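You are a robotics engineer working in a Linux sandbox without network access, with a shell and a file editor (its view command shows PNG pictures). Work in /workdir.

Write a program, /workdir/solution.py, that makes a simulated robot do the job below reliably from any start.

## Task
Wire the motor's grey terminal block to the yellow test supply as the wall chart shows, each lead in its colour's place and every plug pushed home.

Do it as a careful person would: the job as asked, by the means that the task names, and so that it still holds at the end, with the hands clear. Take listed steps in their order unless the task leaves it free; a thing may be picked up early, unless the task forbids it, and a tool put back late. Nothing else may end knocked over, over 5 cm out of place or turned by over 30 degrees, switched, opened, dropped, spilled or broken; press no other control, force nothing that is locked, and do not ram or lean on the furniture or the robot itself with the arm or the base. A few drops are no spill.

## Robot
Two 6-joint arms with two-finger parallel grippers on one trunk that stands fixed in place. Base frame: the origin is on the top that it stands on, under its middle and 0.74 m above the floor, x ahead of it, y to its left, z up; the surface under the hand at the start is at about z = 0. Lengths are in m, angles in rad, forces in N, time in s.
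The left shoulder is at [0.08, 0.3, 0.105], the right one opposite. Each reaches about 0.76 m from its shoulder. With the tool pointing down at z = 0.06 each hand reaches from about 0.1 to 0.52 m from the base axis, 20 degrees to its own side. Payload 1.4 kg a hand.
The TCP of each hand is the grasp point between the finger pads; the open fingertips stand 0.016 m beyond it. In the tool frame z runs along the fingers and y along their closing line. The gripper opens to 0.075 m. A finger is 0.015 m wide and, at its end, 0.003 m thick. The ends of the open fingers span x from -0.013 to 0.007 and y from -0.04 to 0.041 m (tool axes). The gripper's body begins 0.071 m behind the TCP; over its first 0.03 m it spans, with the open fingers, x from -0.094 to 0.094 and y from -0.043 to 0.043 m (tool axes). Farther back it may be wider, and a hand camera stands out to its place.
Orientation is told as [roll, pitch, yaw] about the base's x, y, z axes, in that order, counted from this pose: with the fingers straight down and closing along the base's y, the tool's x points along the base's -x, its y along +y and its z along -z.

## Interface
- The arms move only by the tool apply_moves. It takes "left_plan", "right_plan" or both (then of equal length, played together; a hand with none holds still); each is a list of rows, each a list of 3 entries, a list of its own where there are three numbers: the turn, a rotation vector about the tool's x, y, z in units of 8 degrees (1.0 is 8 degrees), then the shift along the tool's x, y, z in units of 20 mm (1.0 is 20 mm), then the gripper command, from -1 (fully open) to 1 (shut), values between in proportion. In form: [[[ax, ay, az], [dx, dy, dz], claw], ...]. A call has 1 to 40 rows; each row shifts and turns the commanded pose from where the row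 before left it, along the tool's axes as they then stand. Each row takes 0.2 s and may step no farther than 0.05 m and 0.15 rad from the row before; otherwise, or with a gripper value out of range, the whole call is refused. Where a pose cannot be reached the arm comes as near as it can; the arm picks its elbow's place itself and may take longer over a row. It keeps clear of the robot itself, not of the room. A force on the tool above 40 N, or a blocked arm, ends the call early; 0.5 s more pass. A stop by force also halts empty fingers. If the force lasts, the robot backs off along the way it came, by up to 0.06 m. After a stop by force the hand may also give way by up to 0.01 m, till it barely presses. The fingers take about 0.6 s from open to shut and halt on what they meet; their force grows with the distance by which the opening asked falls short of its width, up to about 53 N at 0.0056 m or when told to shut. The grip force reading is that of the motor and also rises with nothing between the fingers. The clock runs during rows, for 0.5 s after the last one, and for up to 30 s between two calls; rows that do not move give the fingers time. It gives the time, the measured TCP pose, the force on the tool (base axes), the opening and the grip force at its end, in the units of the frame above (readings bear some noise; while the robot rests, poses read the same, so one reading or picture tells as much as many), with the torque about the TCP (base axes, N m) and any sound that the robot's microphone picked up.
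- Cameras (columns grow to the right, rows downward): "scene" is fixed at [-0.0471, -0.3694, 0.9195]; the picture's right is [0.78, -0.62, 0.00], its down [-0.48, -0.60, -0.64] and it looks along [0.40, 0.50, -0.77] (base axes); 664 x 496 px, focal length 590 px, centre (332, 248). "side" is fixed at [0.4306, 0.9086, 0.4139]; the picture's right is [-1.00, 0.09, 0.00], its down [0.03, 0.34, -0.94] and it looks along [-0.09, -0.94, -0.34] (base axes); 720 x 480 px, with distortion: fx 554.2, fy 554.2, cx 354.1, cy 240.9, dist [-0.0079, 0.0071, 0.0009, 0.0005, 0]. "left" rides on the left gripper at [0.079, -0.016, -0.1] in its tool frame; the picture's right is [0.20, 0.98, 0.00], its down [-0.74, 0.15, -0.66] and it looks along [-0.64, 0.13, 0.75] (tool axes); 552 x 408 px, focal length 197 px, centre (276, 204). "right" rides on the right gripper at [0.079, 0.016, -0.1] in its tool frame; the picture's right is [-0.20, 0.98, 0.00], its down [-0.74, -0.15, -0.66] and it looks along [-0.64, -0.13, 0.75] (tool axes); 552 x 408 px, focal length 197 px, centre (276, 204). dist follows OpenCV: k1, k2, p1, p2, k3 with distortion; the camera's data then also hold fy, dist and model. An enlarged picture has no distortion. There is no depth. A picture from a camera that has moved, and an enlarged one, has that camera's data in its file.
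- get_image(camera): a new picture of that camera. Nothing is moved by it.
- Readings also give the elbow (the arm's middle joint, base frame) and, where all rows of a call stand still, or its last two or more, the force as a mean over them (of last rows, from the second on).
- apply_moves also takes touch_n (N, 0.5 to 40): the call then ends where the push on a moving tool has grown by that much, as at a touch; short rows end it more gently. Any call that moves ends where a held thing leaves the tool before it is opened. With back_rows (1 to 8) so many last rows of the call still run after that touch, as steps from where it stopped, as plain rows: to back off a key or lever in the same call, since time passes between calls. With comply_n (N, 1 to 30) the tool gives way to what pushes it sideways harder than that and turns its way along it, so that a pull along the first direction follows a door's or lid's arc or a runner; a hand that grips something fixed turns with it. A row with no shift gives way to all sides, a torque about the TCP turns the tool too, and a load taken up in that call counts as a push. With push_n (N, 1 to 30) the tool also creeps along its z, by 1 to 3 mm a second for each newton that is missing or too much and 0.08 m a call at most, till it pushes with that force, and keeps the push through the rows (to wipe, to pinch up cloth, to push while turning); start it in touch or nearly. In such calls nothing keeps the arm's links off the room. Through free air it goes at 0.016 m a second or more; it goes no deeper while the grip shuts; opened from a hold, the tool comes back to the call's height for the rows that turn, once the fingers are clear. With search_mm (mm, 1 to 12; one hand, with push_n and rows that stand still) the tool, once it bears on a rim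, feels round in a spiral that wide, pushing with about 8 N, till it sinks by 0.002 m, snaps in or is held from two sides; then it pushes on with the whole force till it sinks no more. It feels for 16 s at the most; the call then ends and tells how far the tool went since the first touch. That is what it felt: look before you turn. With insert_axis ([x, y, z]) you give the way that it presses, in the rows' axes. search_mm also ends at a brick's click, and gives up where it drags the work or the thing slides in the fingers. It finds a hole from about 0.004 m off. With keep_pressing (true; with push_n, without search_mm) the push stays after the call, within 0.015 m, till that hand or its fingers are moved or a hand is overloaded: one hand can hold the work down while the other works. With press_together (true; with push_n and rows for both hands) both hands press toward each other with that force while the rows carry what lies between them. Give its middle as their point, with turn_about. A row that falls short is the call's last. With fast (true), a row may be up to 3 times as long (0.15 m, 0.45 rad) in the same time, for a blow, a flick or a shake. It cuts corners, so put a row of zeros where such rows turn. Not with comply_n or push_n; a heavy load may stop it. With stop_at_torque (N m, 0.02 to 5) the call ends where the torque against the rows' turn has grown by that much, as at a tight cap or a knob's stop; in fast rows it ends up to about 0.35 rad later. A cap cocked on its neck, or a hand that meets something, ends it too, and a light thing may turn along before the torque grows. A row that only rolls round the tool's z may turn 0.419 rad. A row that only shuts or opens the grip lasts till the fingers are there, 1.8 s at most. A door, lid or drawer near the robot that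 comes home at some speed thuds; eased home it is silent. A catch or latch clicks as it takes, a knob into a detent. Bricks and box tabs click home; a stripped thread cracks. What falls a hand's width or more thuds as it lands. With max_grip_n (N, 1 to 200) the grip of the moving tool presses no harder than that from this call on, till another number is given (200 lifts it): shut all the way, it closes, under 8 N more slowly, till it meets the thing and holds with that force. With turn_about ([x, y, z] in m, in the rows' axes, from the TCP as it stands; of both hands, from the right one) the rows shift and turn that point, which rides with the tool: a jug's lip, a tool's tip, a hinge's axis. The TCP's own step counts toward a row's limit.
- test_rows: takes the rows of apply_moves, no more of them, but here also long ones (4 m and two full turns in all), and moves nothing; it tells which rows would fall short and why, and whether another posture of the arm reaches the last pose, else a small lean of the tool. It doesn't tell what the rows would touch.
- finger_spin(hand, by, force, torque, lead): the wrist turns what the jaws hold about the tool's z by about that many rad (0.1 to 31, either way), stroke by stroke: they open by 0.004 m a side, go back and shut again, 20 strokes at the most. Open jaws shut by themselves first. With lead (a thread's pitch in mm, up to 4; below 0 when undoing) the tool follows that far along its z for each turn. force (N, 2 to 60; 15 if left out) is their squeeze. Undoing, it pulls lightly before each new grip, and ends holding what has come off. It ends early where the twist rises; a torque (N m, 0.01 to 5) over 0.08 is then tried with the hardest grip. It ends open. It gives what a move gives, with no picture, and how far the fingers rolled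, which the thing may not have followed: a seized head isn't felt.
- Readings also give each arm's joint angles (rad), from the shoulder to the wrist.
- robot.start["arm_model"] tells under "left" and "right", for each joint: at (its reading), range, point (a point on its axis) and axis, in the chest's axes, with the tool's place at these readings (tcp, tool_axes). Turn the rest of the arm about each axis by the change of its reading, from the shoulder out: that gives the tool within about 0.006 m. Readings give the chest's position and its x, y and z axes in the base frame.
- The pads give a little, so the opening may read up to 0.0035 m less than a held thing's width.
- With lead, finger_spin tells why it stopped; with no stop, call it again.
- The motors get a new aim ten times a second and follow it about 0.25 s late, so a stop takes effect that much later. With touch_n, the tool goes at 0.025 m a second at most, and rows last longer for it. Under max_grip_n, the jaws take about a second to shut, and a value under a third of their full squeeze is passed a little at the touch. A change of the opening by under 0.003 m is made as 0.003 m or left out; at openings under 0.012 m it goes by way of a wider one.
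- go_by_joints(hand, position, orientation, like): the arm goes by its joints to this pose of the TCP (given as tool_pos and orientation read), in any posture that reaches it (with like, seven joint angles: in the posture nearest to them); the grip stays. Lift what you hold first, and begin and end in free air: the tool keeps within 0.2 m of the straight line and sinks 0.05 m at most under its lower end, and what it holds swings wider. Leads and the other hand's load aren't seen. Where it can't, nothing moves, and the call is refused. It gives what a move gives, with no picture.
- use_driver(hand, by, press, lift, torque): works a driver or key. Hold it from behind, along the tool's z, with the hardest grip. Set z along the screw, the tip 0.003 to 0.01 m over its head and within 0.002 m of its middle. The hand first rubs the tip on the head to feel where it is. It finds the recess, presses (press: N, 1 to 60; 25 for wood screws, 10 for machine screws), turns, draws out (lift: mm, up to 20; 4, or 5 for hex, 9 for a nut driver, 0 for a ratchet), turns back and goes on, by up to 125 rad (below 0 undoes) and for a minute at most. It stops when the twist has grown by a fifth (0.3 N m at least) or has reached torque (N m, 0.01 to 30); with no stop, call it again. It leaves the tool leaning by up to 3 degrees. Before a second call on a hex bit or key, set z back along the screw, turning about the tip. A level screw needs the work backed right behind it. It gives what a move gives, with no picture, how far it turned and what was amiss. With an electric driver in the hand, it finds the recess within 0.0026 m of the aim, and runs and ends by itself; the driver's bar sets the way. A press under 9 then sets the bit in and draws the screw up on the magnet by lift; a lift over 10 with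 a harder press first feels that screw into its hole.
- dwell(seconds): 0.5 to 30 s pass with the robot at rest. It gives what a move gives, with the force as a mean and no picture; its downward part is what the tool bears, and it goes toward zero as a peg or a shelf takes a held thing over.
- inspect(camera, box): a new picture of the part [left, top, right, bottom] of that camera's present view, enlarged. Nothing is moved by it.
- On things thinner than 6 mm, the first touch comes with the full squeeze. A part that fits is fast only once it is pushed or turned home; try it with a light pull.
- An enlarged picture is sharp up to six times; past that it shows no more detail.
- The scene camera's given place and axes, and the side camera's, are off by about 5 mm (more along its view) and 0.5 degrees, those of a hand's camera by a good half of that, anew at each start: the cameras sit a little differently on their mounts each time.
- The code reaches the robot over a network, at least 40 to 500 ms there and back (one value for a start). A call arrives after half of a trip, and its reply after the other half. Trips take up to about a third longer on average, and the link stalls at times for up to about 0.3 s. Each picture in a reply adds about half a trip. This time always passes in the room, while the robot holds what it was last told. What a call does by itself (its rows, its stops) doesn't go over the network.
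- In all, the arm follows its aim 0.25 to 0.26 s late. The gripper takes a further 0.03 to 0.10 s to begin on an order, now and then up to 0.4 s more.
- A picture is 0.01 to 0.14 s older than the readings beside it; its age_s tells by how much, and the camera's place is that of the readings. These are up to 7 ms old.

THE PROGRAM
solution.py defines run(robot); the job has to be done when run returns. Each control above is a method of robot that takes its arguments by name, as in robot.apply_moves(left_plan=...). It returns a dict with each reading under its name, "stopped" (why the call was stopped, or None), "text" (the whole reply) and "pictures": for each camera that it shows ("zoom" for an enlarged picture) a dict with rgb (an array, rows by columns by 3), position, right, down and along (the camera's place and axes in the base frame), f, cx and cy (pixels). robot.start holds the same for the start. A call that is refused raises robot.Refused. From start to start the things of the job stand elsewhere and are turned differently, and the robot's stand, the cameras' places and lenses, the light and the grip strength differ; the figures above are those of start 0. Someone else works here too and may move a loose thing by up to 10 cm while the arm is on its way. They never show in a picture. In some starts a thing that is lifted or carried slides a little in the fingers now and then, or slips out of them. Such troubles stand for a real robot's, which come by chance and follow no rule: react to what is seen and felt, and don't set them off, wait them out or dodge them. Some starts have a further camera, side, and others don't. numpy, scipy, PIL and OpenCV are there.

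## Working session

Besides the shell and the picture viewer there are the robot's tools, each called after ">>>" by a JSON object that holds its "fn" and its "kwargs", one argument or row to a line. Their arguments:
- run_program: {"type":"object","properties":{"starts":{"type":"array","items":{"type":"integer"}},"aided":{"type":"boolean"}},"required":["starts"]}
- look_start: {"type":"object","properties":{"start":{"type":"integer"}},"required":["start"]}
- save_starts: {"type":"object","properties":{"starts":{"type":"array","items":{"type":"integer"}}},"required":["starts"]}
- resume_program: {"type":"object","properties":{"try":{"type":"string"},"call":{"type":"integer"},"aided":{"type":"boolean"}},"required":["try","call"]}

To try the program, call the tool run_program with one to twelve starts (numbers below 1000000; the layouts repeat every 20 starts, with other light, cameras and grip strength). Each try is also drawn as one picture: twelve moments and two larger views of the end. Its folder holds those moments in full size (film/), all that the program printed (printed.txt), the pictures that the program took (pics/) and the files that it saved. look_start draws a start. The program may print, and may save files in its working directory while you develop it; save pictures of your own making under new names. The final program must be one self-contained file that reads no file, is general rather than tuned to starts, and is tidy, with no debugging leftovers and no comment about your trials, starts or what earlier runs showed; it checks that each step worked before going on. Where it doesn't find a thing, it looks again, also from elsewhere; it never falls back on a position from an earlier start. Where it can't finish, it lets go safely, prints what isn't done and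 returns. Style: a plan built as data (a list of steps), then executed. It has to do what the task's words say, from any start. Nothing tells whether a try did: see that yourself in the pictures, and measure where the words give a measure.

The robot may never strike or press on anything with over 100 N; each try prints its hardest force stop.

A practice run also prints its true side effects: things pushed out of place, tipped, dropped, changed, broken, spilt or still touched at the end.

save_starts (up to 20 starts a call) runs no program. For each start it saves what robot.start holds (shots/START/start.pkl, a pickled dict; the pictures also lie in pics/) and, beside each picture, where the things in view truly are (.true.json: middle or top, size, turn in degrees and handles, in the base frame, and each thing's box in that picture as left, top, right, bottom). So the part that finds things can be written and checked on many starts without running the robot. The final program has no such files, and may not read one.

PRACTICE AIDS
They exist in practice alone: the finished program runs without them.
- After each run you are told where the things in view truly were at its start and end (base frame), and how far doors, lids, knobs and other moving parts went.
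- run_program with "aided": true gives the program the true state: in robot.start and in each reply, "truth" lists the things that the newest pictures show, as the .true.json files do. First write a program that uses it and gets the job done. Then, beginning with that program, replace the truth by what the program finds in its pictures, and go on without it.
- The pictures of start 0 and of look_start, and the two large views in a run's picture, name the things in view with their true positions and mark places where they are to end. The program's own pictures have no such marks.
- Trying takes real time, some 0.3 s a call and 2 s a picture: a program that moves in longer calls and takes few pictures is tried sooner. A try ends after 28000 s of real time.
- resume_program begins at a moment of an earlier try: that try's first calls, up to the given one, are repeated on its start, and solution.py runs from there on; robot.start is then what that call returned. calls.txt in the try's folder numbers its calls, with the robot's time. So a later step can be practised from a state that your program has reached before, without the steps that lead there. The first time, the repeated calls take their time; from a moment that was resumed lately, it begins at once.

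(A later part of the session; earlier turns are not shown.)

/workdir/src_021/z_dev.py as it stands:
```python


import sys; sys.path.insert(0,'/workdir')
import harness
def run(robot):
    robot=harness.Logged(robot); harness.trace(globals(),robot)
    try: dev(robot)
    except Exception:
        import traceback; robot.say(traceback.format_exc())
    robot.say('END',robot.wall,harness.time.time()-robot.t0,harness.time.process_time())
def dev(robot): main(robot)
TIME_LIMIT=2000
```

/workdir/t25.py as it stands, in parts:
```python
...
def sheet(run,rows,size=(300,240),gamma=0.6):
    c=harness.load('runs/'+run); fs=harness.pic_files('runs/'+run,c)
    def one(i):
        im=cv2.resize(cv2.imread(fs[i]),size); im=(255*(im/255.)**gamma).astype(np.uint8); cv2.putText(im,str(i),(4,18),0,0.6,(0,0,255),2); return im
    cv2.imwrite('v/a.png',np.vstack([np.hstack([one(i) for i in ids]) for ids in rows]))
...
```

```bash
cd /workdir; cat src/g_handler.py
```

```text
# ---------------------------------------------------------------------------- handling the leads

Grasp = namedtuple('Grasp', 'cost joints opening tilt')
Find = namedtuple('Find', 'plug grasp clutter crossed')
EASY, PIN_HOLD, THINNEST = 1.5, BODY_LENGTH + 0.011, 0.0003


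def axes_around(axis):
    """Steep tool axes whose fingers close across this axis, and the axis' tilt in their plane."""
    first = unit(np.cross(UP, axis) + [1e-3, 0, 0])
    swing, tilt = grid(np.radians(np.arange(0, 360, 10)), np.radians(np.arange(-180, 180, 7.5)))
    y = unit(np.outer(np.cos(swing), first) + np.outer(np.sin(swing), np.cross(axis, first)))
    across = np.cross(y, axis)
    axes = stack(np.outer(np.sin(tilt), axis) + np.cos(tilt)[:, None] * across, y,
                 np.outer(np.cos(tilt), axis) - np.sin(tilt)[:, None] * across)
    steep = axes[:, 2, 2] < -0.7
    return Rotation.from_matrix(axes[steep]).as_matrix(), tilt[steep]


def spaced(points, gap, count):
    """The first points that keep this gap from one another."""
    chosen = []
    for point in points:
        if len(chosen) < count and all(np.linalg.norm((point - other)[:2]) > gap for other in chosen):
            chosen.append(point)
    return chosen


class Handler(Worker):
    """Picks plugs up, and moves leads by their cords."""

    def __init__(self, robot, hand):
        super().__init__(robot, hand)
        self.held = self.boss = self.tail = None
        self.tried = defaultdict(list)

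    def anchor(self, colour):
        """Where the lead is plugged in, or None."""
        names = [name for name, plugged in self.bench.plugged.items() if plugged == colour]
        return self.bench.socket(names[0]) + 0.011 * UP if names else None

    def tension(self, points, trail=0.0):
        """How far the points lie beyond what the lead easily spans, held so far from its loose end."""
        if self.tail is None:
            return np.zeros(points.shape[:-1])
        return np.maximum(np.linalg.norm(points - self.tail, axis=-1) - 0.8 * (CORD_LENGTH - trail), 0)

    def crowding(self, points, colour, reach):
        """How near the leads of other colours lie to each of the points, from 0 to 1."""
        leads = np.vstack([self.leads[other] for other in COLOURS if other != colour] + [[9, 9, 9]])
        return np.maximum(1 - cKDTree(leads[:, :2]).query(points[..., :2])[0] / reach, 0)

    def failures(self, colour, part, points):
        """How often this part of the lead was reached for at each of the points, and still lies there."""
        return sum(np.linalg.norm((points - other)[..., :2], axis=-1) < 0.015 for other in self.tried[colour, part])

    def clutter(self, views, middle, reach):
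        """The views' masks, and for each colour the points that its lead takes up."""
        paints = [paint(view, self.white, view.scale(middle)) for view in views]
        points = {colour: hull(views, [masks[colour] for masks in paints], middle, reach) for colour in COLOURS}
        return paints, {colour: some[self.bench.space(some) > 0.003] for colour, some in points.items()}

    def examine(self, colour, guess):
        """The plug near the guess with its best grasp, or None if there is no plug."""
        for count in (3, 4):
            views = self.look_around(guess, 0.055, count)
            if len(views) < 2:
                continue
            paints, clutter = self.clutter(views, guess, 0.05)
            plug, quality, sure = fit_plug(views, [masks[colour] for masks in paints], guess)
            if quality < 0.5:
                return None
            if quality > 0.66 and sure > 0.7:
                for own in {colour, 'black'}:
                    clutter[own] = clutter[own][~np.any([plug.covers(view, clutter[own]) for view in views], 0)]
                if abs(plug.axis[2]) < 0.15 and plug.middle[2] < BODY_RADIUS + 0.006:
                    plug = Plug(np.r_[plug.middle[:2], BODY_RADIUS], unit(plug.axis * [1, 1, 0]), plug.boss)
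                points = np.vstack(list(clutter.values()))
                over = from_segment(points, plug.along(0) + 0.007 * UP, plug.tip() + 0.004 * UP) < 0.006
                return Find(plug, self.plan_grasp(plug, points, HOLD), points, over.sum() > 8)
            guess = plug.middle
        return None

    def trouble_with(self, colour, find):
        """How hard the plug is to take; infinite if it has no grasp, or has resisted twice."""
        failures = self.failures(colour, 'rear', find.plug.middle)
        if not find.grasp or failures > 1:
            return np.inf
        return find.grasp.cost + 1.5 * find.crossed + 3 * find.plug.axis[2] + 2 * failures

    def find_plugs(self, colour, count):
        """The lead's loose plugs at so many of the guessed places, up to one that is easy to take."""
        known = [self.bench.socket(name) for name in self.bench.plugged]
        finds, loose = [], 2 if self.anchor(colour) is None else 1
        for guess in self.guesses[colour][:count]:
            find = self.examine(colour, guess)
            if find and all(np.linalg.norm((find.plug.middle - other)[:2]) > 0.012 for other in known):
                known.append(find.plug.middle)
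                finds.append(find)
                if len(finds) == loose or self.trouble_with(colour, find) < EASY:
                    break
        return sorted(finds, key=lambda find: self.trouble_with(colour, find))

    def best_grasp(self, point, axes, tilts, cost, clutter, openings, clear=0.0):
        """Of the tool's axes with the pads at the point, the cheapest with room for the fingers.

        Clutter within clear of their middle plane stays untouched when they shut.
        """
        arm = self.arm
        places = point - apply(axes, PAD)
        ends = stack(*grid(FINGER[0, 1:3], (-0.01, 0.01), FINGER[0, 0]))
        sunk = np.maximum(-(places[:, None] + ends @ np.swapaxes(axes, 1, 2))[..., 2].min(1), 0)
        places = places + sunk[:, None] * UP
        q = arm.inverse(places, axes)
        margin = np.minimum(arm.margin(q), arm.margin(arm.inverse(places + 0.03 * UP, axes)))
        cost = (cost + 2 * (1 + axes[:, 2, 2]) + 2 * np.abs(axes[:, 2, 1]) + 150 * sunk
                + 5 * np.maximum(0.12 - margin, 0) + 3 * np.maximum(1.1 - q[:, 2], 0))
        best = None
        usable = np.flatnonzero((margin > 0.04) & (sunk < 0.0035))
        for k, (worse, opening) in product(usable[np.argsort(cost[usable])][:150], enumerate(openings)):
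            outline = arm.outline(q[k], opening)
            room = min(self.bench.clearance(outline), outline[-len(PALM):, 2].min() - 0.012)
            local = (clutter - places[k]) @ axes[k]
            caught = np.sum(fingers_meet(local, opening, 0.0015) & (np.abs(local[:, 1]) > clear))
            total = cost[k] + 0.4 * worse + caught / 10 + 300 * max(0.005 - room, 0)
            if room > 0.0015 and caught < 28 and (best is None or total < best.cost):
                best = Grasp(total, q[k], opening, tilts[k])
        return best

    def plan_grasp(self, plug, clutter, hold):
        """How to take the plug so far from its rear, or None."""
        axes, tilts = axes_around(plug.axis)
        sideways, facing = np.abs(axes[:, :, 1] @ plug.boss), np.cross(axes[:, :, 1], plug.axis) @ plug.boss
        boss = plug.outlet() - np.outer((0, 0.004, 0.008), plug.boss) + np.sign(hold - BOSS_FROM_REAR) * 0.0024 * plug.axis
        cost = 1.0 * fingers_meet((boss - plug.along(hold)) @ axes + PAD, 0.02, 0).any(1) * (sideways > 0.4)
        if hold == PIN_HOLD:
            return self.best_grasp(plug.along(hold), axes, tilts, 2 * cost + (tilts > 0), clutter, (0.021,))
        cost += (0.25 * np.abs(tilts - 0.26) + 1.5 * np.maximum(-1.3 - tilts, 0) + 0.8 * (1 - sideways)
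                 + 3 * np.maximum(facing - 0.6, 0))
        fit = (tilts > -1.6) & (tilts < 1.85)
        return self.best_grasp(plug.along(hold), axes[fit], tilts[fit], cost[fit], clutter, (0.026, 0.021), 0.004)

    def way_up(self, q):
        """The steepest way up that keeps in the plane of the fingers."""
        closing = self.arm.forward(q)[1][:, 1]
        return unit(UP - closing[2] * closing)

    def reach_for(self, grasp):
        self.arm.grip(grasp.opening)
        self.approach(grasp.joints, 0.07 * self.way_up(grasp.joints), stop=0.03)

    def close_on(self, q):
        """From just above, bring the open fingers down to q and shut them; returns the width."""
        arm, up = self.arm, self.way_up(q)
        place, axes = arm.forward(q)
        goal = place + axes @ PAD
        arm.settle(arm.shifted(q, 0.026 * up))
        for within, above in ((0.001, 0.006), (0.0006, -0.005 if goal[2] < 0.011 else 0)):
            arm.trim(PAD, goal, up, within)
            arm.glide(arm.line(arm.aim, up * ((goal - arm.place_of(PAD))[2] / up[2] + above), step=0.006))
        return arm.grip(0, 20)

    def rise(self, height, aside=0 * UP):
        """Lift the fingers' ends to this height."""
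        q = self.arm.joints()
        lift = max(height - self.arm.place_of(PAD)[2], 0.005)
        self.arm.glide(self.arm.line(q, lift * self.way_up(q) + aside))

    def take(self, colour, find):
        """Grip the plug by its rear end."""
        arm, plug, grasp = self.arm, find.plug, find.grasp
        self.reach_for(grasp)
        view = self.camera.zoom(plug.middle, 0.035)
        seen, quality = refit_plug(view, paint(view, self.white, view.scale(plug.middle))[colour], plug)
        if quality < 0.45:
            raise Trouble('the plug has moved')
        place, axes = arm.forward(grasp.joints)
        spin = from_vector(np.cross(plug.axis, seen.axis))
        q = arm.inverse(seen.along(HOLD) + spin @ (place - plug.along(HOLD)), spin @ axes)
        if arm.margin(q) < 0.01:
            raise Trouble('the plug is out of reach')
        self.close_on(q)
        self.check_grip()
        arm.grip(0)
        self.carry(colour, plug.middle)
        self.boss = plug.boss @ axes
        self.take_hold(held_plug(np.array([grasp.tilt, 0, 0, HOLD, 0])))

    def pick(self, colour, find):
        """Take the plug and lift it, drawing it from under a cord that crosses it."""
        self.tried[colour, 'rear'].append(find.plug.middle)
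        self.take(colour, find)
        back = -0.045 * find.plug.axis * [1, 1, 0]
        if find.crossed and self.bench.clearance(self.arm.outline(self.arm.aim, 0.013) + back + 0.015 * UP) > 0.005:
            self.rise(find.plug.middle[2] + 0.015, back)
        self.rise(max(0.09, find.plug.middle[2] + 0.05))
        self.check_grip()
        self.tried[colour, 'rear'].pop()

    def carry(self, colour, place):
        """Note that the lead is held at its end that lay here, and where its other end is."""
        self.guesses[colour] = [guess for guess in self.guesses[colour] if np.linalg.norm((guess - place)[:2]) > 0.03]
        self.colour, self.tail = colour, self.anchor(colour)
        if self.tail is None and self.guesses[colour]:
            self.tail = self.guesses[colour][0]

    def take_hold(self, held):
        self.held = held
        self.load = np.array([held.tip(), held.along(BODY_LENGTH)])

    def check_grip(self):
        if not 0.0095 < self.arm.reading('grip_width') < 0.0142:
            raise Trouble('the plug is not between the fingers')

    def follow_cord(self, colour, plug):
        """The lead's points and how far along it they lie from the plug, or from a loose end."""
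        points, anchor = self.leads[colour], self.anchor(colour)
        if len(points) < 10:
            raise Trouble('the lead is not found')
        gaps = distance_matrix(points, points)
        steps = gaps * np.where(gaps > 0.012, 3, 1)

        def along(start):
            away = np.linalg.norm((points - start)[:, :2], axis=1)
            return away.min() + dijkstra(steps, indices=np.argmin(away))

        if plug:
            return points, along(plug.outlet())
        reach = along(points[np.argmax((gaps < 0.1).sum(1))] if anchor is None else anchor)
        return points, along(points[np.argmax(reach * (reach < 1.2 * CORD_LENGTH))])

    def plan_pinch(self, colour, guess):
        """How to take the cord near the guess, or None."""
        views = self.look_around(guess, 0.05, count=4)
        if len(views) < 2:
            return None
        clutter = self.clutter(views, guess, 0.04)[1]
        own, grasps = clutter.pop(colour), []
        away = np.linalg.norm((own - guess) * [1, 1, 0.5], axis=1)
        for point in spaced(own[np.argsort(away)][:np.sum(away < 0.04)], 0.006, 12):
            near = own[np.linalg.norm((own - point) * [1, 1, 0.6], axis=1) < 0.009]
            middle = near.mean(0)
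            spreads, ways = np.linalg.eigh(np.cov(near[:, :2].T, bias=True))
            if len(near) < 10 or spreads[0] > 0.0022 ** 2 or spreads[1] < 0.0035 ** 2:
                continue
            axis = np.r_[ways[:, 1], 0]
            others = np.vstack([*clutter.values(), own[np.abs((own - middle) @ np.cross(UP, axis)) > 0.006]])
            axes, tilts = axes_around(axis)
            cost = 20 * np.linalg.norm(middle - guess) + 4 * np.abs(axes[:, 2, 1])
            pad = np.r_[middle[:2], max(middle[2] - 0.004, BODY_RADIUS)]
            grasps.append(self.best_grasp(pad, axes, tilts, cost, others, (0.02,)))
        return min(filter(None, grasps), key=lambda grasp: grasp.cost, default=None)

    def cord_grasp(self, colour, plug):
        """How to take the cord near the plug or near a loose end, how far from that end, and where that is."""
        points, trails = self.follow_cord(colour, plug)
        out = np.linalg.norm(points - self.arm.base, axis=1)
        cost = (10 * np.abs(trails - 0.06) + 100 * np.maximum(0.035 - trails, 0)
                + 60 * np.maximum(np.abs(out - 0.33) - 0.16, 0) + 100 * np.maximum(0.025 - self.bench.space(points), 0)
                + self.crowding(points, colour, 0.02) + self.failures(colour, 'cord', points))
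        for guess in spaced(points[np.argsort(cost)], 0.03, 3):
            self.tried[colour, 'cord'].append(guess)
            grasp = self.plan_pinch(colour, guess)
            if grasp:
                trail = trails[np.argmin(np.linalg.norm(points - guess, axis=1))]
                return grasp, min(trail, CORD_LENGTH / 2), points[np.argmin(trails)]
        raise Trouble('the cord cannot be taken')

    def fetch(self, colour, finds):
        """Move a plug that cannot be taken by its rear into the open, by its pin or else by its cord."""
        for find in finds:
            grasp, trail, end = self.plan_grasp(find.plug, find.clutter, PIN_HOLD), 0.03, find.plug.middle
            if grasp and not self.failures(colour, 'pin', end):
                self.tried[colour, 'pin'].append(end)
                break
        else:
            turn_of = len(self.tried[colour, 'cord'])
            grasp, trail, end = self.cord_grasp(colour, finds[turn_of % len(finds)].plug if finds else None)
        self.reach_for(grasp)
        if not THINNEST < self.close_on(grasp.joints) < 0.015:
            raise Trouble('the lead is not between the fingers')
        self.carry(colour, end)
        self.rise(min(trail, 0.08) + 0.08)
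        self.lay_down(trail)

    def lay_down(self, trail=0.0):
        """Put down in the open the plug that is held, or that trails the fingers by so much; returns where."""
        arm, bench, colour = self.arm, self.bench, self.colour
        out, yaw, way = grid(np.arange(0.23, 0.39, 0.025), np.radians(np.arange(-90, 91, 6)), np.arange(8) * np.pi / 4)
        spots = arm.base + out[:, None] * level(yaw)
        hang = min(trail, 0.08)
        ends, above = spots + hang * level(way), spots + (hang + 0.06) * UP
        rest = np.vstack([self.leads[colour], arm.place_of(PAD)]).mean(0) if self.tail is None else self.tail
        axes = turn(2, yaw + arm.aim[5]) @ HANG
        low = 0.012 + 0 * yaw if self.held is None else np.maximum(0.012, 0.003 - axes[:, 2] @ (self.held.tip() - PAD))
        q = arm.inverse(ends + low[:, None] * UP - apply(axes, PAD), axes)
        others = np.vstack([*self.guesses[colour], *self.tried[colour, 'rear'], *self.tried[colour, 'pin'], 9 * UP])
        cost = (40 * np.maximum(0.07 - bench.space(spots), 0) + 60 * np.maximum(0.05 - bench.space(ends), 0)
                + 3 * self.crowding(spots, colour, 0.06) + 30 * self.tension(above, trail)
                + 30 * np.maximum(0.07 - distance_matrix(spots, others).min(1), 0)
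                + 3 * np.linalg.norm(spots - bench.middle(), axis=1) + np.linalg.norm(spots - arm.place_of(PAD), axis=1)
                - 0.5 * dot(level(way), unit(rest - spots)) + 20 * np.maximum(0.1 - arm.margin(q), 0))
        best = np.argmin(cost)
        self.guesses[colour].insert(0, spots[best] + BODY_RADIUS * UP)
        self.approach(q[best], above[best] - ends[best])
        self.let_go()
        return spots[best]

    def let_go(self):
        self.arm.relax()
        self.arm.grip(0.026)
        self.held, self.colour, self.load = None, None, np.zeros((0, 3))
        self.rise(max(0.09, self.arm.place_of(PAD)[2] + 0.04))

    def recover(self, snagged=False):
        """Lay down what the hand still holds, or else set it down where it is, and lift the hand.

        The end of a lead that has snagged is not taken again from where it is laid.
        """
        arm, colour = self.arm, self.colour
        if colour and arm.reading('grip_width') > THINNEST:
            with suppress(Trouble, arm.robot.Refused):
                self.rise(0.12)
                spot = self.lay_down()
                for part in ('rear', 'rear', 'pin') * snagged:
                    self.tried[colour, part].append(spot)
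                return
            with suppress(Trouble, arm.robot.Refused):
                arm.glide(arm.line(arm.joints(), -max(self.room(arm.joints(), layer=0), 0.002) * UP))
        with suppress(Trouble, arm.robot.Refused):
            self.let_go()
```

```bash
cd /workdir; cat src/h_wirer.py src/i_plan.py
```

```text
# ---------------------------------------------------------------------------- plugging in

PIVOT_HEIGHT = 0.009
TOUCH_DEPTH = 0.0033  # how far below a surface the pin's tip is reckoned to be when it stands on it
# The steps of a push: the force (N), how deep the pin must be for it (m), and how far the hand rocks (rad).
PUSH = [(8, -1, 0), (13, -1, 0), (17, 0.006, 0), (20, 0.009, 0), (24, 0.009, 0)]
FIRM_PUSH = PUSH + [(28, 0.009, 0), (26, 0.009, 0.03), (30, 0.009, 0.05), (32, 0.009, 0.08)]
ROCKING = level(np.arange(15) * np.pi / 6) * np.r_[0.5, np.ones(12), 0.5, 0][:, None]
PECKS = [(0, 0), (0, 0), (0.001, 0), (0, 0.001), (-0.001, 0), (0, -0.001)]  # along and across the line of sight
SWEEPS = [0, 2.3, -0.8]  # the ways to brush a cord off a socket, as angles from the front
HOME_GAP = 0.0009


def upright_axes(axis, roll):
    """The tool's axes with which an axis in the tool points straight down, for each roll."""
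    hung = HANG @ axis
    return turn(2, roll) @ from_vector(unit(np.cross(hung, -UP) + 1e-12) * np.arccos(-hung[2])) @ HANG


def tilt_of(held):
    return np.arctan2(held.axis[0], held.axis[2])


class Wirer(Handler):
    """Turns plugs upright and plugs them in."""

    def __init__(self, robot, hand):
        super().__init__(robot, hand)
        self.held_views = []
        self.visits, self.home, self.once_home = Counter(), set(), set()

    def see_held(self, box, tilts, least, fresh=False):
        """Measure how the plug sits in the fingers, from this view and the earlier ones."""
        self.check_grip()
        view = self.camera.take(box).moved(*self.camera.mount())
        self.held_views = ([] if fresh else self.held_views[-2:]) + [view]
        masks = [paint(view, self.white, 2.5 * view.scale(PAD))[self.colour] for view in self.held_views]
        held, quality = fit_held(self.held_views, masks, np.radians(tilts))
        if quality > least:
            self.take_hold(held)
        return quality > least

    def pivot_path(self, contact, inward, side, leans, slants):
        """The joints that bring the pin to the contact, right the plug about it, and then the tool."""
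        lean = np.interp((0, 0, 0, 0, 0.1, 0.35, 0.6, 0.85, 1), (0, 1), leans)[:, None]
        slant = np.interp((0, 0, 0.22, 0.47, 0.72, 0.9, 1, 1, 1), (0, 1), slants)[:, None]
        x, z = side * (np.cos(lean) * inward - np.sin(lean) * UP), -np.cos(lean) * UP - np.sin(lean) * inward
        axes = stack(x, np.cross(z, x), z)
        pads = contact - np.linalg.norm(self.held.tip() - PAD) * (np.sin(slant) * inward - np.cos(slant) * UP)
        pads[0] -= 0.012 * inward
        return self.arm.inverse(pads - apply(axes, PAD), axes)

    def plan_pivot(self, target):
        """The best path on any rack that turns the plug in the fingers to the target tilt."""
        arm, tilt, best = self.arm, tilt_of(self.held), None
        side, sweep = (1 if tilt > target else -1), abs(tilt - target)
        firsts = [slant for slant in np.radians([45, 35, 54, 62, 25, 72]) if abs(side * tilt - slant) < 0.95]
        for rack, facing, along, (worse, first), last in product(
                self.bench.racks, (-1, 1), np.arange(-0.06, 0.061, 0.01), enumerate(firsts[:4]), np.radians([12, 24])):
            first = min(first, last + sweep)
            inward = facing * level(rack.pose[3] + np.pi / 2)
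            contact = np.r_[rack.pose[:2], PIVOT_HEIGHT] + along * level(rack.pose[3]) - (RACK_WIDTH / 2 + PIN_RADIUS) * inward
            path = self.pivot_path(contact, inward, side, (side * tilt - first, side * target - last), (first, last))
            margin = arm.margin(path).min()
            if margin < 0.05 or not rack.proven:
                continue
            outline = arm.outline(path, 0.013)
            room = min(self.bench.clearance(outline).min(), outline[..., 2].min() - 0.008)
            ground = contact - np.outer(np.arange(-0.01, 0.05, 0.01), inward)
            cost = (10 * max(0.2 - margin, 0) + 100 * max(0.02 - room, 0) + 3 * max(1.1 - path[:, 2].min(), 0)
                    + 0.3 * worse + 50 * self.tension(contact)
                    + 2 * self.crowding(ground, self.colour, 0.03).max() + 2 * np.linalg.norm(contact - arm.place_of(PAD)))
            if room > 0.004 and (best is None or cost < best[0]):
                best = cost, path, contact, inward
        if best is None:
            raise Trouble('no rack can be reached to turn the plug on')
        return best[1:]

    def loosen(self):
        """Ease the grip so far that the plug can turn in it."""
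        for _ in range(3):
            self.arm.grip(0, 6)
            if self.arm.reading('gripper_force') < 13:
                return
            self.arm.grip(0)

    def pivot(self, target):
        """Lean the pin on a rack with a light grip, so that the plug turns in the fingers."""
        arm, lever = self.arm, np.linalg.norm(self.held.tip() - PAD)
        path, contact, inward = self.plan_pivot(target)
        places, axes = arm.forward(path)
        gaps = (contact - places - axes @ PAD) @ inward
        self.approach(path[0], 0.06 * UP)
        self.loosen()
        force = lift = 0.0
        for count in range(len(path) + 1):
            before, after = np.minimum((count, count + 1), len(path) - 1)
            pad, rates = arm.place_of(PAD), inward @ arm.jacobian(path[after], PAD)
            gap = (contact - pad) @ inward
            lack = 0.8 * (gap - gaps[before]) / (rates @ (rates / STIFFNESS))
            force = np.clip(force + lack + 2 * (count == 1), 0, 8 * (count > 0))
            height = PIVOT_HEIGHT + np.sqrt(lever ** 2 - np.clip(gap, 0, gaps[1]) ** 2)
            lift = np.clip(lift + 0.5 * (height - pad[2]), -0.012, 0.008)
            goal = arm.shifted(path[after], lift * UP)
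            arm.glide([goal + share * (path[before] - path[after]) for share in (2 / 3, 1 / 3, 0)], force * rates)
        arm.relax()
        arm.grip(0)
        self.take_hold(held_plug(np.array([target, 0, 0, HOLD, 0])))
        arm.glide(arm.line(arm.joints(), 0.005 * UP - 0.015 * inward))
        self.rise(0.1)

    def plan_insertion(self, held, socket):
        """The cost and the tool's axes for putting the plug, held like this, into the socket."""
        arm = self.arm
        axes = upright_axes(held.axis, np.radians(np.arange(0, 360, 5)))
        hover, touch, home = (arm.inverse(socket + height * UP - apply(axes, held.tip()), axes)
                              for height in (0.02, 0, -PIN_LENGTH))
        margin = np.min([arm.margin(q) for q in (hover, touch, home)], 0)
        room = self.bench.clearance(arm.outline(home, 0.026))
        cord = self.boss[1] * axes[:, :, 1] @ self.bench.front()
        rim = socket + DISC_RADIUS * level(np.arange(8) * np.pi / 4) + 0.002 * UP
        cost = (1 - cord + 15 * np.maximum(0.15 - margin, 0) + 100 * np.maximum(0.01 - room, 0)
                + 8 * np.maximum(1.25 - touch[:, 2], 0) + 3 * self.bench.hides(self.camera.pose(touch)[0][:, None], rim).mean(1))
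        cost[(margin < 0.04) | (room < 0.003) | (touch[:, 2] < 1.0)] = np.inf
        return cost.min(), axes[np.argmin(cost)]

    def turn_upright(self, name):
        """Turn the plug in the fingers until the socket can be reached with it upright."""
        socket = self.bench.socket(name)
        targets = np.radians([16, 20, 24, 28, 32, 36])
        costs = [np.mean([self.plan_insertion(held_plug(np.array([target + off, 0, 0, HOLD, 0])), socket)[0]
                          for off in (-0.06, 0.06)]) + 4 * target for target in targets]
        for tries_left in (3, 2, 1, 0):
            for again in (False, True):
                if again:
                    yaw = self.arm.aim[0] + 0.2 * np.sign(heading(socket - self.arm.base) - self.arm.aim[0])
                    self.travel(self.arm.inverse(self.arm.base + 0.25 * level(yaw) + 0.15 * UP,
                                                 turn(2, yaw) @ turn(1, -0.3) @ HANG))
                if self.see_held(HAND_BOX, np.arange(-120, 121, 4), 0.4, fresh=True) or tries_left == 3:
                    break
            else:
                raise Trouble('the plug is not seen in the fingers')
            if 0.08 < tilt_of(self.held) < 0.72 and self.plan_insertion(self.held, socket)[0] < np.inf:
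                return
            if tries_left:
                self.pivot(targets[np.argmin(costs) if tilt_of(self.held) > -0.6 else 0])
        raise Trouble('the plug does not turn upright')

    def see_socket(self, socket):
        """Where the socket shows from here; where it was known to be if it is hidden."""
        seen, quality = fit_socket(self.camera.zoom(socket, 0.02), socket, 0.006)
        return seen if quality > 0.3 else socket

    def see_pin(self, fresh=False):
        tilts = np.degrees(tilt_of(self.held)) + np.arange(-24, 25, 3)
        return self.see_held(HELD_BOX, tilts, 0.5, fresh)

    def hover(self, socket):
        """Settle with the pin above the socket."""
        arm = self.arm
        cost, axes = self.plan_insertion(self.held, socket)
        if cost == np.inf or not 0 < tilt_of(self.held) < 0.8:
            raise Trouble('the socket cannot be reached with the plug held like this')
        q = arm.inverse(socket - axes @ self.held.tip(), axes)
        q[1] += 0.02 / arm.jacobian(q, self.held.tip())[2, 1]
        if np.abs(q - arm.aim).max() > 0.3:
            self.approach(q, 0.015 * UP + 0.07 * self.bench.front())
        arm.settle(q)

    def line_up(self, socket):
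        """Bring the pin above the socket by eye; returns where the socket shows."""
        for fresh in (True, False):
            self.hover(socket)
            if not self.see_pin(fresh):
                raise Trouble('the plug is not seen in the fingers')
            socket = self.see_socket(socket)
        return socket

    def covered(self, socket, colours):
        """Whether a cord of one of these colours runs across the socket."""
        view = self.camera.zoom(socket, 0.02)
        masks = paint(view, self.white, view.scale(socket))
        ring = view.project(socket + (DISC_RADIUS + 0.0025) * level(np.arange(72) * np.pi / 36))
        return any(np.mean(sample(masks[colour], ring) > 0.7) > 0.08 for colour in colours)

    def sweep(self, socket, angle):
        """Draw the pin closely past the socket's mouth, to brush off a cord that lies there."""
        arm, tip, way = self.arm, self.held.tip(), turn(2, angle) @ self.bench.front()
        start = socket - 0.015 * way + 0.004 * np.cross(UP, way)
        arm.nod(tip, socket[2] + 0.015)
        arm.glide(arm.line(arm.joints(), (start - arm.place_of(tip)) * [1, 1, 0] + 0.001 * UP))
        for _ in range(3):
            arm.nod(tip, socket[2] - TOUCH_DEPTH + 0.0015)
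            arm.glide(arm.line(arm.joints(), 0.016 * way, step=0.008))
        self.rise(arm.place_of(PAD)[2] + 0.025)

    def press(self, place, axes, force, rock=0.0):
        """Press down along the pin, which stands at this place; tells whether the plug snapped home."""
        arm, tip, snaps = self.arm, self.held.tip(), self.arm.heard['snap']
        axes = from_vector(rock * ROCKING if rock else ROCKING[-1:]) @ axes
        q = arm.inverse(np.r_[place[:2], arm.place_of(tip)[2]] - axes @ tip, axes)
        goals = q - force * arm.jacobian(q[-1], tip)[2] / STIFFNESS
        with suppress(Trouble):
            arm.play(arm.through(*goals, step=0.008) + [goals[-1]])
        self.check_grip()
        return arm.heard['snap'] > snaps

    def push(self, socket, steps):
        """Press ever harder, and straight once the pin is in; then ease off. Tells whether the plug is home."""
        arm, home, axes = self.arm, False, self.arm.pose()[1]
        place = np.r_[arm.place_of(self.held.tip())[:2], socket[2]]
        upright = from_vector(np.cross(axes @ turn(1, -0.012) @ self.held.axis, -UP)) @ axes
        for force, deep, rock in steps:
            off = arm.place_of(self.held.tip()) - place
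            if home or -off[2] < deep or -off[2] < 0.009 and np.hypot(*off[:2]) > 0.003 + force / 6000:
                break
            axes = upright if deep > 0 else axes
            home = self.press(place, axes, force, rock)
        for force in (22, 15, 6, 0, -3, 0) if home else (force / 2, 5, 0):
            self.press(place, axes, force)
        arm.relax()
        return home

    def peck(self, socket, depth, lead):
        """Set the pin down where it shows in line with the socket's mouth, and push.

        Returns whether the plug went home, and where the pin stands, from the point aimed at.
        """
        arm, tip = self.arm, self.held.tip()
        for _ in range(2):
            socket = self.see_socket(socket)
            sight = socket - self.camera.whole.place
            goal = socket - depth * sight / sight[2]
            if not arm.trim(tip, goal + lead):
                break
        arm.nod(tip, goal[2] - 0.002, tries=1)
        return self.push(socket, FIRM_PUSH), arm.place_of(tip) - goal

    def seek(self, socket):
        """Peck for the socket's mouth, learning from each miss; tells whether the plug went home."""
        arm, depth, drift = self.arm, TOUCH_DEPTH, 0 * UP
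        arm.trim(self.held.tip(), socket, within=0.001)
        axes = turn(2, heading(socket - self.camera.whole.place))
        for count, aside in enumerate(PECKS):
            arm.nod(self.held.tip(), socket[2] + 0.007)
            self.see_pin(fresh=count > 0)
            lead = axes[:, :2] @ aside - drift
            home, off = self.peck(socket, depth, lead)
            if home or off[2] < -0.006:
                return home
            depth = np.clip(depth + 0.0005 - off[2], 0.0015, 0.0065)
            drift += ((off - lead).clip(-0.002, 0.002) * [1, 1, 0] - drift) / (count + 1.4)
        return False

    def insert(self, name):
        """Guide the upright plug into the socket and push it home.

        The lead's own cord mostly hangs clear; it is brushed aside only if the socket has resisted before.
        """
        socket, misses = self.bench.socket(name), 0
        sweeps = list(np.roll(SWEEPS, -(self.visits[name] // 3)))
        colours = [colour for colour in COLOURS if colour != self.colour or self.visits[name]]
        self.visits[name] += 1
        while misses < 2:
            socket = self.line_up(socket)
            if sweeps and self.covered(socket, colours):
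                self.sweep(socket, sweeps.pop(0))
            elif self.seek(socket):
                return
            else:
                misses += 1
                self.rise(socket[2] + PIN_LENGTH + BODY_LENGTH + 0.015)
                if sweeps and misses < 2:
                    self.sweep(socket, sweeps.pop(0))
        raise Trouble('the plug does not go into the socket')

    def see_standing(self, colour, socket, spread):
        """The plug that stands in the socket, from two views so far apart; None if there is none."""
        views, sights = [], []
        self.arm.grip(0)
        for aside in (-spread, spread):
            sight = unit(aside * level(self.bench.block.pose[3]) - self.bench.front() - UP)
            sight = self.look_at(socket + BODY_LENGTH * UP, 0.17, sight, unlike=sights)
            sights += [] if sight is None else [sight]
            views.append(self.camera.zoom(socket + BODY_LENGTH / 2 * UP, 0.035))
        masks = [paint(view, self.white, view.scale(socket))[colour] for view in views]
        plug, quality = fit_standing(views, masks, socket)
        return plug if quality > 0.5 else None

    def check(self, colour, name):
        """Note whether a plug stands in the socket, and whether it is home. Returns it, or None."""
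        socket, plug = self.bench.socket(name), None
        self.bench.plugged[name] = colour
        for spread in (0.5, 0.9):
            plug = self.see_standing(colour, socket, spread) or plug
            gap = plug.along(BODY_LENGTH)[2] - socket[2] if plug else np.inf
            if -1.5 * HOME_GAP < gap < HOME_GAP:
                break
        if gap < HOME_GAP:
            self.home.add(name)
            self.once_home.add(name)
        elif not plug:
            del self.bench.plugged[name]
            self.guesses[colour].append(socket + 0.02 * UP)
        return plug

    def loose_plug(self, colour):
        """A loose plug of this lead that can be taken; or None, after moving the lead to make it so."""
        finds = self.find_plugs(colour, 2)
        if not finds or self.trouble_with(colour, finds[0]) > 2 * EASY:
            self.survey()
            finds = self.find_plugs(colour, 4)
        if finds and self.trouble_with(colour, finds[0]) < np.inf:
            return finds[0]
        return self.fetch(colour, finds)

    def plan_stretch(self, anchor):
        """The joints along a straight way from the anchor on which the held plug's boss faces it, or None."""
        arm, bench = self.arm, self.bench
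        way, rise = grid(np.radians(np.arange(0, 360, 10)), (0.3, 0.55, 0.9))
        ways = unit(level(way) + np.outer(rise, UP))
        spans = anchor + np.linspace(0.03, CORD_LENGTH + 0.06, 16)[:, None] * ways[:, None]
        beyond = (spans[:, -1] - bench.socket('FR')) @ level(bench.block.pose[3])
        usable = (bench.space(spans).min(1) > 0.005) & (beyond < 0.03) & (ways @ bench.front() > 0.1)
        index, lean, roll = grid(np.flatnonzero(usable), (0, -0.3, -0.6), np.radians(np.arange(-105, 106, 15)))
        pads, ways = spans[index, 6:], ways[index]
        axes = turn(2, heading(pads - arm.base)) @ (turn(1, lean) @ turn(2, roll) @ HANG)[:, None]
        q = arm.inverse(pads - apply(axes, PAD), axes)
        margin, cord = arm.margin(q).min(1), -np.einsum('ni,nij->nj', ways, axes[:, -2])
        cost = (-3 * cord @ self.boss + 2 * np.abs(cord @ self.held.axis - 0.4) - 0.5 * ways @ bench.front()
                + 10 * np.maximum(0.15 - margin, 0))
        usable = np.flatnonzero((margin > 0.05) & (cord @ self.boss > 0))
        return next((q[k] for k in usable[np.argsort(cost[usable])] if self.room(q[k]).min() > 0.02), None)

    def stretch(self):
        """Draw the lead gently taut against its plugged end, which takes the kinks out of its cord."""
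        arm, anchor = self.arm, self.anchor(self.colour)
        path = None if anchor is None else self.plan_stretch(anchor)
        if path is None:
            return
        self.travel(path[0])
        lags = []
        for q in arm.through(*path[1:], step=0.012):
            arm.glide(arm.through(q, step=0.005))
            place, axes = arm.forward(q)
            lags.append((place + axes @ PAD - arm.place_of(PAD)) @ unit(place - anchor))
            if lags[-1] > min(lags) + 0.009:
                break
        arm.glide(arm.through(path[0], step=0.02))

    def raised_plug(self, name, plug):
        """The plug that stands too high in the socket, with its grasp."""
        del self.bench.plugged[name]
        grasp = self.plan_grasp(plug, np.zeros((0, 3)), HOLD)
        if not grasp:
            raise Trouble('the raised plug cannot be taken')
        return Find(plug, grasp, None, False)

    def leave(self, name):
        """Let go of the plug in the socket and check it; after the last one, all are to be checked again."""
        colour = self.bench.plugged[name] = self.colour
        self.let_go()
        if len(self.bench.plugged) == len(SOCKETS):
            self.home.clear()
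        self.check(colour, name)

    def wire(self, colour, name):
        """Make one try at getting a plug of this lead home in the socket.

        A plug that has slid up is pushed home again. One that has not been home stands on a cord:
        it is drawn out, and its cord is straightened.
        """
        standing = self.check(colour, name) if self.visits[name] else None
        if name in self.home:
            return
        slid_up = standing and name in self.once_home
        self.once_home.discard(name)
        find = self.raised_plug(name, standing) if standing else self.loose_plug(colour)
        if not find:
            return
        if slid_up:
            self.take(colour, find)
            self.push(self.bench.socket(name), PUSH)
        else:
            self.pick(colour, find)
            if standing:
                self.stretch()
            self.turn_upright(name)
            self.guesses[colour] = []
            self.insert(name)
        self.leave(name)
# ---------------------------------------------------------------------------- the job

PREPARATION = [Wirer.find_sockets, Wirer.calibrate, Wirer.find_racks]
WIRING = [  # the chart, in an order that leaves no cord lying across a socket that is still to be used
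    ('black', 'F2'), ('black', 'B1'), ('green', 'E'), ('blue', 'N'),
    ('brown', 'F1'), ('brown', 'L'), ('blue', 'B2'), ('green', 'FR'),
]
TRIES, TIME_LIMIT = 16, 7000


def prepare(robot):
    """Park the idle arm, and get the working arm to know the bench; None if it cannot."""
    idle = Arm(robot, 'right')
    idle.jump(rest_pose(idle, 0.7))
    for _ in range(3):
        try:
            wirer = Wirer(robot, 'left')
            for step in PREPARATION:
                step(wirer)
            return wirer
        except Exception as trouble:
            print(f'Getting to know the bench: {trouble}')
    return None


def execute(wirer, steps):
    """Do the steps; one that fails four times waits for the others. Returns the sockets whose plugs are home.

    All plugs are looked at again when the last one is in, and whenever one is heard to pop out.
    """
    tries = Counter()
    while wirer.arm.reply['t'] < TIME_LIMIT:
        waiting = [(colour, name) for colour, name in steps if name not in wirer.home and tries[name] < TRIES]
        if not waiting:
            break
        colour, name = min(waiting, key=lambda step: tries[step[1]] // 4)
        try:
            wirer.wire(colour, name)
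        except Exception as trouble:
            print(f'The {colour} lead to {name}: {trouble}')
            wirer.recover(isinstance(trouble, Snag))
        tries[name] = 0 if name in wirer.home else tries[name] + 1
        if wirer.arm.heard.pop('pop', 0):
            wirer.home.clear()
    with suppress(Trouble, wirer.arm.robot.Refused):
        wirer.withdraw()
    return wirer.home


def run(robot):
    wirer = prepare(robot)
    home = execute(wirer, WIRING) if wirer else set()
    for colour, name in WIRING:
        if name not in home:
            print(f'Not done: the {colour} lead is not home in {name}.')
```

```bash
cd /workdir; cat t25.py; python3 -c "
import t25
t25.sheet('032_start58',[[268,269,270],[272,273,274],[276,277,278],[280,281,282]],size=(400,300))
"
```

```text
import harness, cv2, numpy as np, sys
def sheet(run,rows,size=(300,240),gamma=0.6):
    c=harness.load('runs/'+run); fs=harness.pic_files('runs/'+run,c)
    def one(i):
        im=cv2.resize(cv2.imread(fs[i]),size); im=(255*(im/255.)**gamma).astype(np.uint8); cv2.putText(im,str(i),(4,18),0,0.6,(0,0,255),2); return im
    cv2.imwrite('v/a.png',np.vstack([np.hstack([one(i) for i in ids]) for ids in rows]))
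if __name__=='__main__': sheet(sys.argv[1],eval(sys.argv[2]))Traceback (most recent call last):
  File "<string>", line 3, in <module>
    t25.sheet('032_start58',[[268,269,270],[272,273,274],[276,277,278],[280,281,282]],size=(400,300))
    ~~~~~~~~~^^^^^^^^^^^^^^^^^^^^^^^^^^^^^^^^^^^^^^^^^^^^^^^^^^^^^^^^^^^^^^^^^^^^^^^^^^^^^^^^^^^^^^^^
  File "/workdir/t25.py", line 6, in sheet
    cv2.imwrite('v/a.png',np.vstack([np.hstack([one(i) for i in ids]) for ids in rows]))
                                                ~~~^^^
  File "/workdir/t25.py", line 5, in one
    im=cv2.resize(cv2.imread(fs[i]),size); im=(255*(im/255.)**gamma).astype(np.uint8); cv2.putText(im,str(i),(4,18),0,0.6,(0,0,255),2); return im
                             ~~^^^
IndexError: list index out of range
```

```bash
cd /workdir; python3 -c "
import t25
t25.sheet('032_start58',[[0,1,2],[3,4,5],[6,7,8],[9,10,11]],size=(400,300))
"
```

```text
(no output)
```

View /workdir/v/a.png

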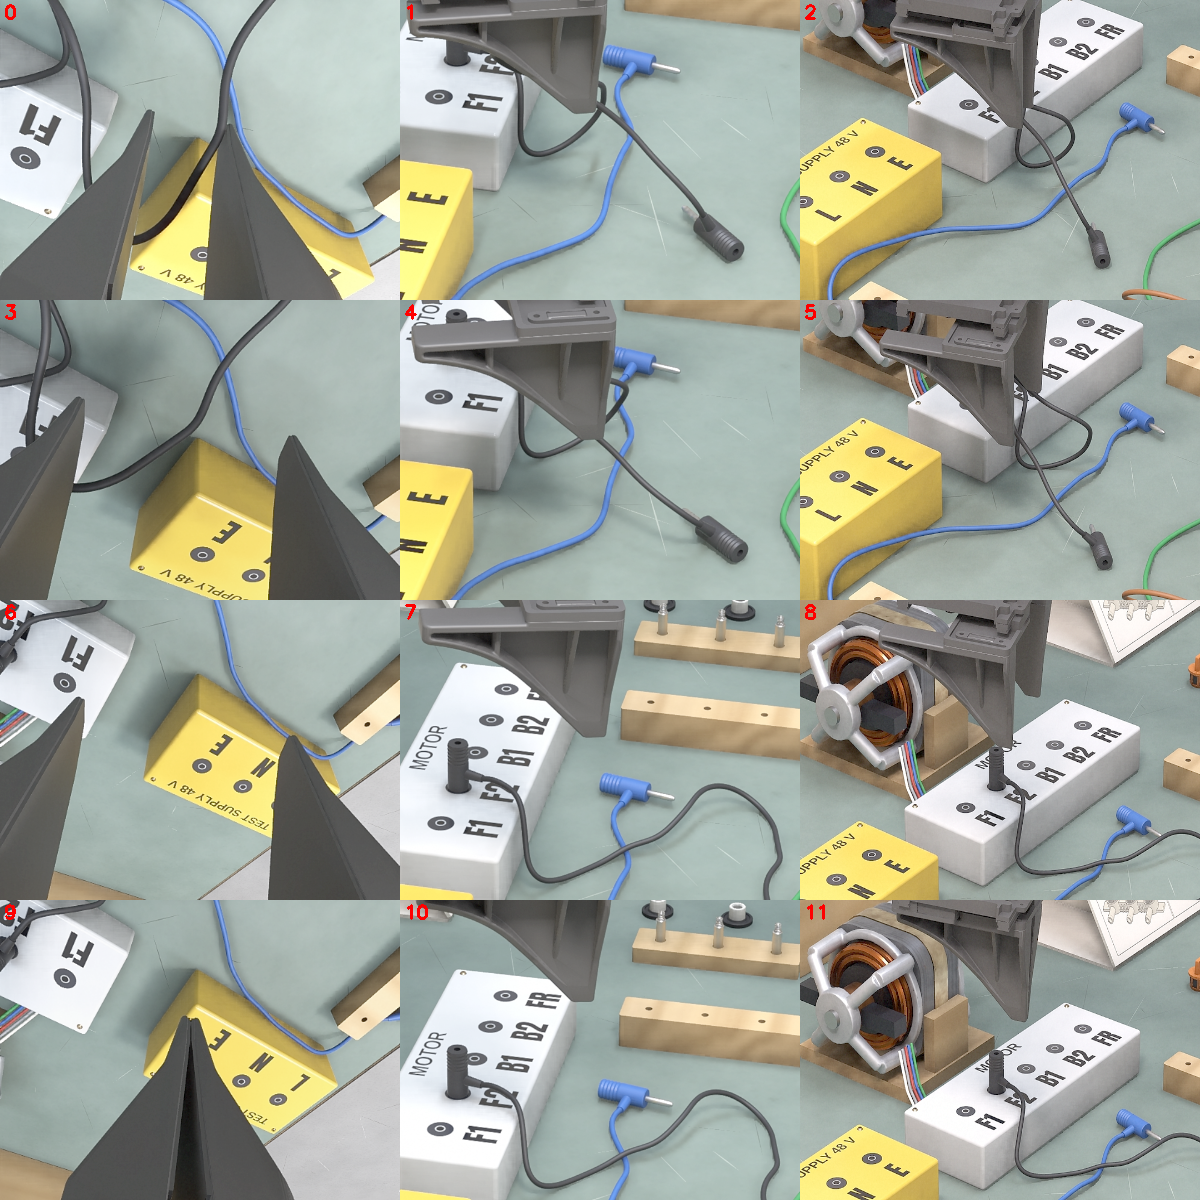

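```bash
cd /workdir; cat cov.py; cat src/z_dev.py; cat harness.py | head -80
```

```text
"""cord over socket detection on the hover views"""
import sys,re
from fits import *
from tilts import calib
out=[]
for run in sys.argv[1:]:
    R=Run('runs/'+run); L=open('runs/'+run+'/dev.txt').read().split('\n'); rows,err,cam=calib('runs/'+run)
    F={f[1][-1][0]:f for f in R.fits if f[0]=='fit_socket'}
    # white from block views
    class Rb: start=R.calls[0][2]
    arm=Arm(Rb,'left'); arm.errors=err; C=Camera(arm); C.errors=cam; b=Bench(arm); b.supply.pose,b.block.pose=rows[:2]
    def view(no):
        v=R.view(no); axes=v.axes@C.nominal[1].T; rd=arm.inverse(v.place-axes@C.nominal[0],axes); return v.moved(*C.pose(rd+arm.error(rd)))
    white=b.white([view(k) for k in range(3,14)])
    pickle.dump(dict(rows=rows,err=err,cam=cam,white=white),open('runs/%s/state.pkl'%run,'wb'))
    last=None; cur=None
    for l in L:
        m=re.match(r'\[(\d+) t\d+ p(\d+)\] +(.*)',l)
        if not m: continue
        s=m[3]
        if s.startswith('> wire'): col=s[8:-1]
        if s.startswith(('> insert','> sweep')): cur=dict(run=run,col=col,pecks=0,no=None,ok=False); out.append(cur)
        if s.startswith('fit_socket') and cur and cur['pecks']==0: cur['no']=int(m[2])-1; cur['f']=F[cur['no']]; cur['v']=R.view(*cur['f'][1][-1]); cur['white']=white
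        if s.startswith('> peck'): cur['pecks']+=1
        if s.startswith('DONE'): cur['ok']=True
pickle.dump([c for c in out if c['no']],open('cov.pkl','wb'))
ims=[label(c['v'].rgb[30:378,100:450].copy(),'%s %s %d%s q%.2f'%(c['run'][-2:],c['col'],c['pecks'],'+' if c['ok'] else '-',c['f'][3])) for c in out if c['no']]
print(len(ims)); tile(ims,10,scale=.52)


import sys; sys.path.insert(0,'/workdir')
import harness
main=run
def run(robot):
    robot=harness.Logged(robot); harness.trace(globals(),robot)
    try: dev(robot)
    except Exception:
        import traceback; robot.say(traceback.format_exc())
    robot.say('END',robot.wall,harness.time.time()-robot.t0,harness.time.process_time())
def dev(robot): main(robot)
TIME_LIMIT=3400
"""dev only: log every call, replay logs"""
import pickle, time, glob, json, os, sys, traceback
import numpy as np
np.set_printoptions(precision=4,suppress=True,linewidth=170)
class Logged:
    def __init__(s,robot):
        s._r=robot; s.start=robot.start; s.Refused=robot.Refused; s._f=open('calls.pkl','wb'); s.n=0; s.t=robot.start['t']; s.truth={}
        s.txt=open('dev.txt','w'); pickle.dump(('start',{},robot.start),s._f); s.pics=0; s.last=robot.start; s.wall={}; s.t0=time.time()
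    def say(s,*a): print('[%d t%.0f p%d]'%(s.n,s.t,s.pics),*a,file=s.txt,flush=True)
    def __getattr__(s,name):
        def call(**kw):
            s.n+=1
            t0=time.time()
            try: r=getattr(s._r,name)(**kw); s.wall[name]=s.wall.get(name,0)+time.time()-t0
            except s.Refused as e:
                s.say('REFUSED',name,e); raise
            s.t=r.get('t',s.t); slim=dict(r); s.last=r
            if r.get('pictures') and name=='get_image': slim['pictures']={}
            elif r.get('pictures'):
                slim['pictures']={k:{a:b for a,b in v.items() if a!='rgb'} for k,v in r['pictures'].items()}; s.pics+=1
            pickle.dump((name,kw,slim),s._f); s._f.flush()
            extra=[l for l in r.get('text','').split('\n') if l and not l.startswith(('stops so far','t:','left_','right_','chest','left joints','right joints'))]
            if extra and name not in('inspect','get_image'): s.say('  !',name,extra)
            return r
        return call
def load(run):
    out=[]
    with open(run+'/calls.pkl','rb') as f:
        while True:
            try: out.append(pickle.load(f))
            except EOFError: return out
def pic_files(run,calls):
    fs=sorted(glob.glob(run+'/pics/*_zoom.png'),key=lambda p:int(os.path.basename(p).split('_')[0]))
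    n=sum(c[0]=='inspect' for c in calls)
    return fs[len(fs)-n:]
class Replay:
    class Refused(Exception): pass
    def __init__(s,run):
        s.calls=load(run); s.start=s.calls[0][2]; s.n=0; s.files=pic_files(run,s.calls); s.pics=0; s.t=0
    def say(s,*a): print('[%d t%.0f p%d]'%(s.n,s.t,s.pics),*a)
    def __getattr__(s,name):
        def call(**kw):
            import cv2
            s.n+=1; nm,k,r=s.calls[s.n]; assert nm==name,(s.n,nm,name)
            if name=='inspect':
                r=dict(r); r['pictures']={'zoom':dict(r['pictures']['zoom'],rgb=cv2.imread(s.files[s.pics])[...,::-1].copy())}; s.pics+=1
            s.t=r.get('t',s.t); s.last=r
            return r
        return call
def brief(v):
    n=type(v).__name__
    if n=='Plug':
        if v.boss is None: return 'Held(a%.1f rear%s tip%s)'%(np.degrees(np.arctan2(v.axis[0],v.axis[2])),(v.along(0)*1e3).round(1),(v.tip()*1e3).round(1))
        return 'Plug(%s ax%s boss%s)'%((v.middle*1e3).round(0),v.axis.round(2),v.boss.round(1))
    if n=='Grasp': return 'Grasp(c%.2f o%.3f t%.0f)'%(v.cost,v.opening,np.degrees(v.tilt))
    if n=='Find': return 'Find(%s %s%s)'%(brief(v.plug),brief(v.grasp),' CROSSED'*int(v.crossed))
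    if n=='View': return 'V%s'%getattr(v,'no','')
    if isinstance(v,(tuple,list)): return '('+' '.join(brief(x) for x in v[:5])+')'
    if isinstance(v,np.ndarray): return str(v.round(4)) if v.size<=6 else '.'
    if isinstance(v,float): return '%.4g'%v
    if isinstance(v,dict): return '.'
    return str(v)
def trace(G,robot):
    """log calls of the program's main functions; keep what the fits saw in fits.pkl"""
    depth=[0]; fits=open('fits.pkl','wb') if isinstance(robot,Logged) else None
    def wrap(owner,name,method,enter=False):
        get=owner.get if isinstance(owner,dict) else lambda n:getattr(owner,n,None)
        f=get(name)
        if f is None: return
        def g(*a,**k):
            b=a[1:] if method else a
            quiet=name=='fit_plug' and len(a[0])<2
            if enter: robot.say(' '*depth[0]+'>',name,brief(b))
            depth[0]+=1
            try: r=f(*a,**k)
            except G['Trouble'] as e:
                if not getattr(e,'told',0): robot.say(' '*depth[0]+'TROUBLE in',name,e); e.told=1
                raise
            except Exception as e:
                if not getattr(e,'told',0): robot.say('TROUBLE BUG',name,repr(e),traceback.format_exc()); e.told=1
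```

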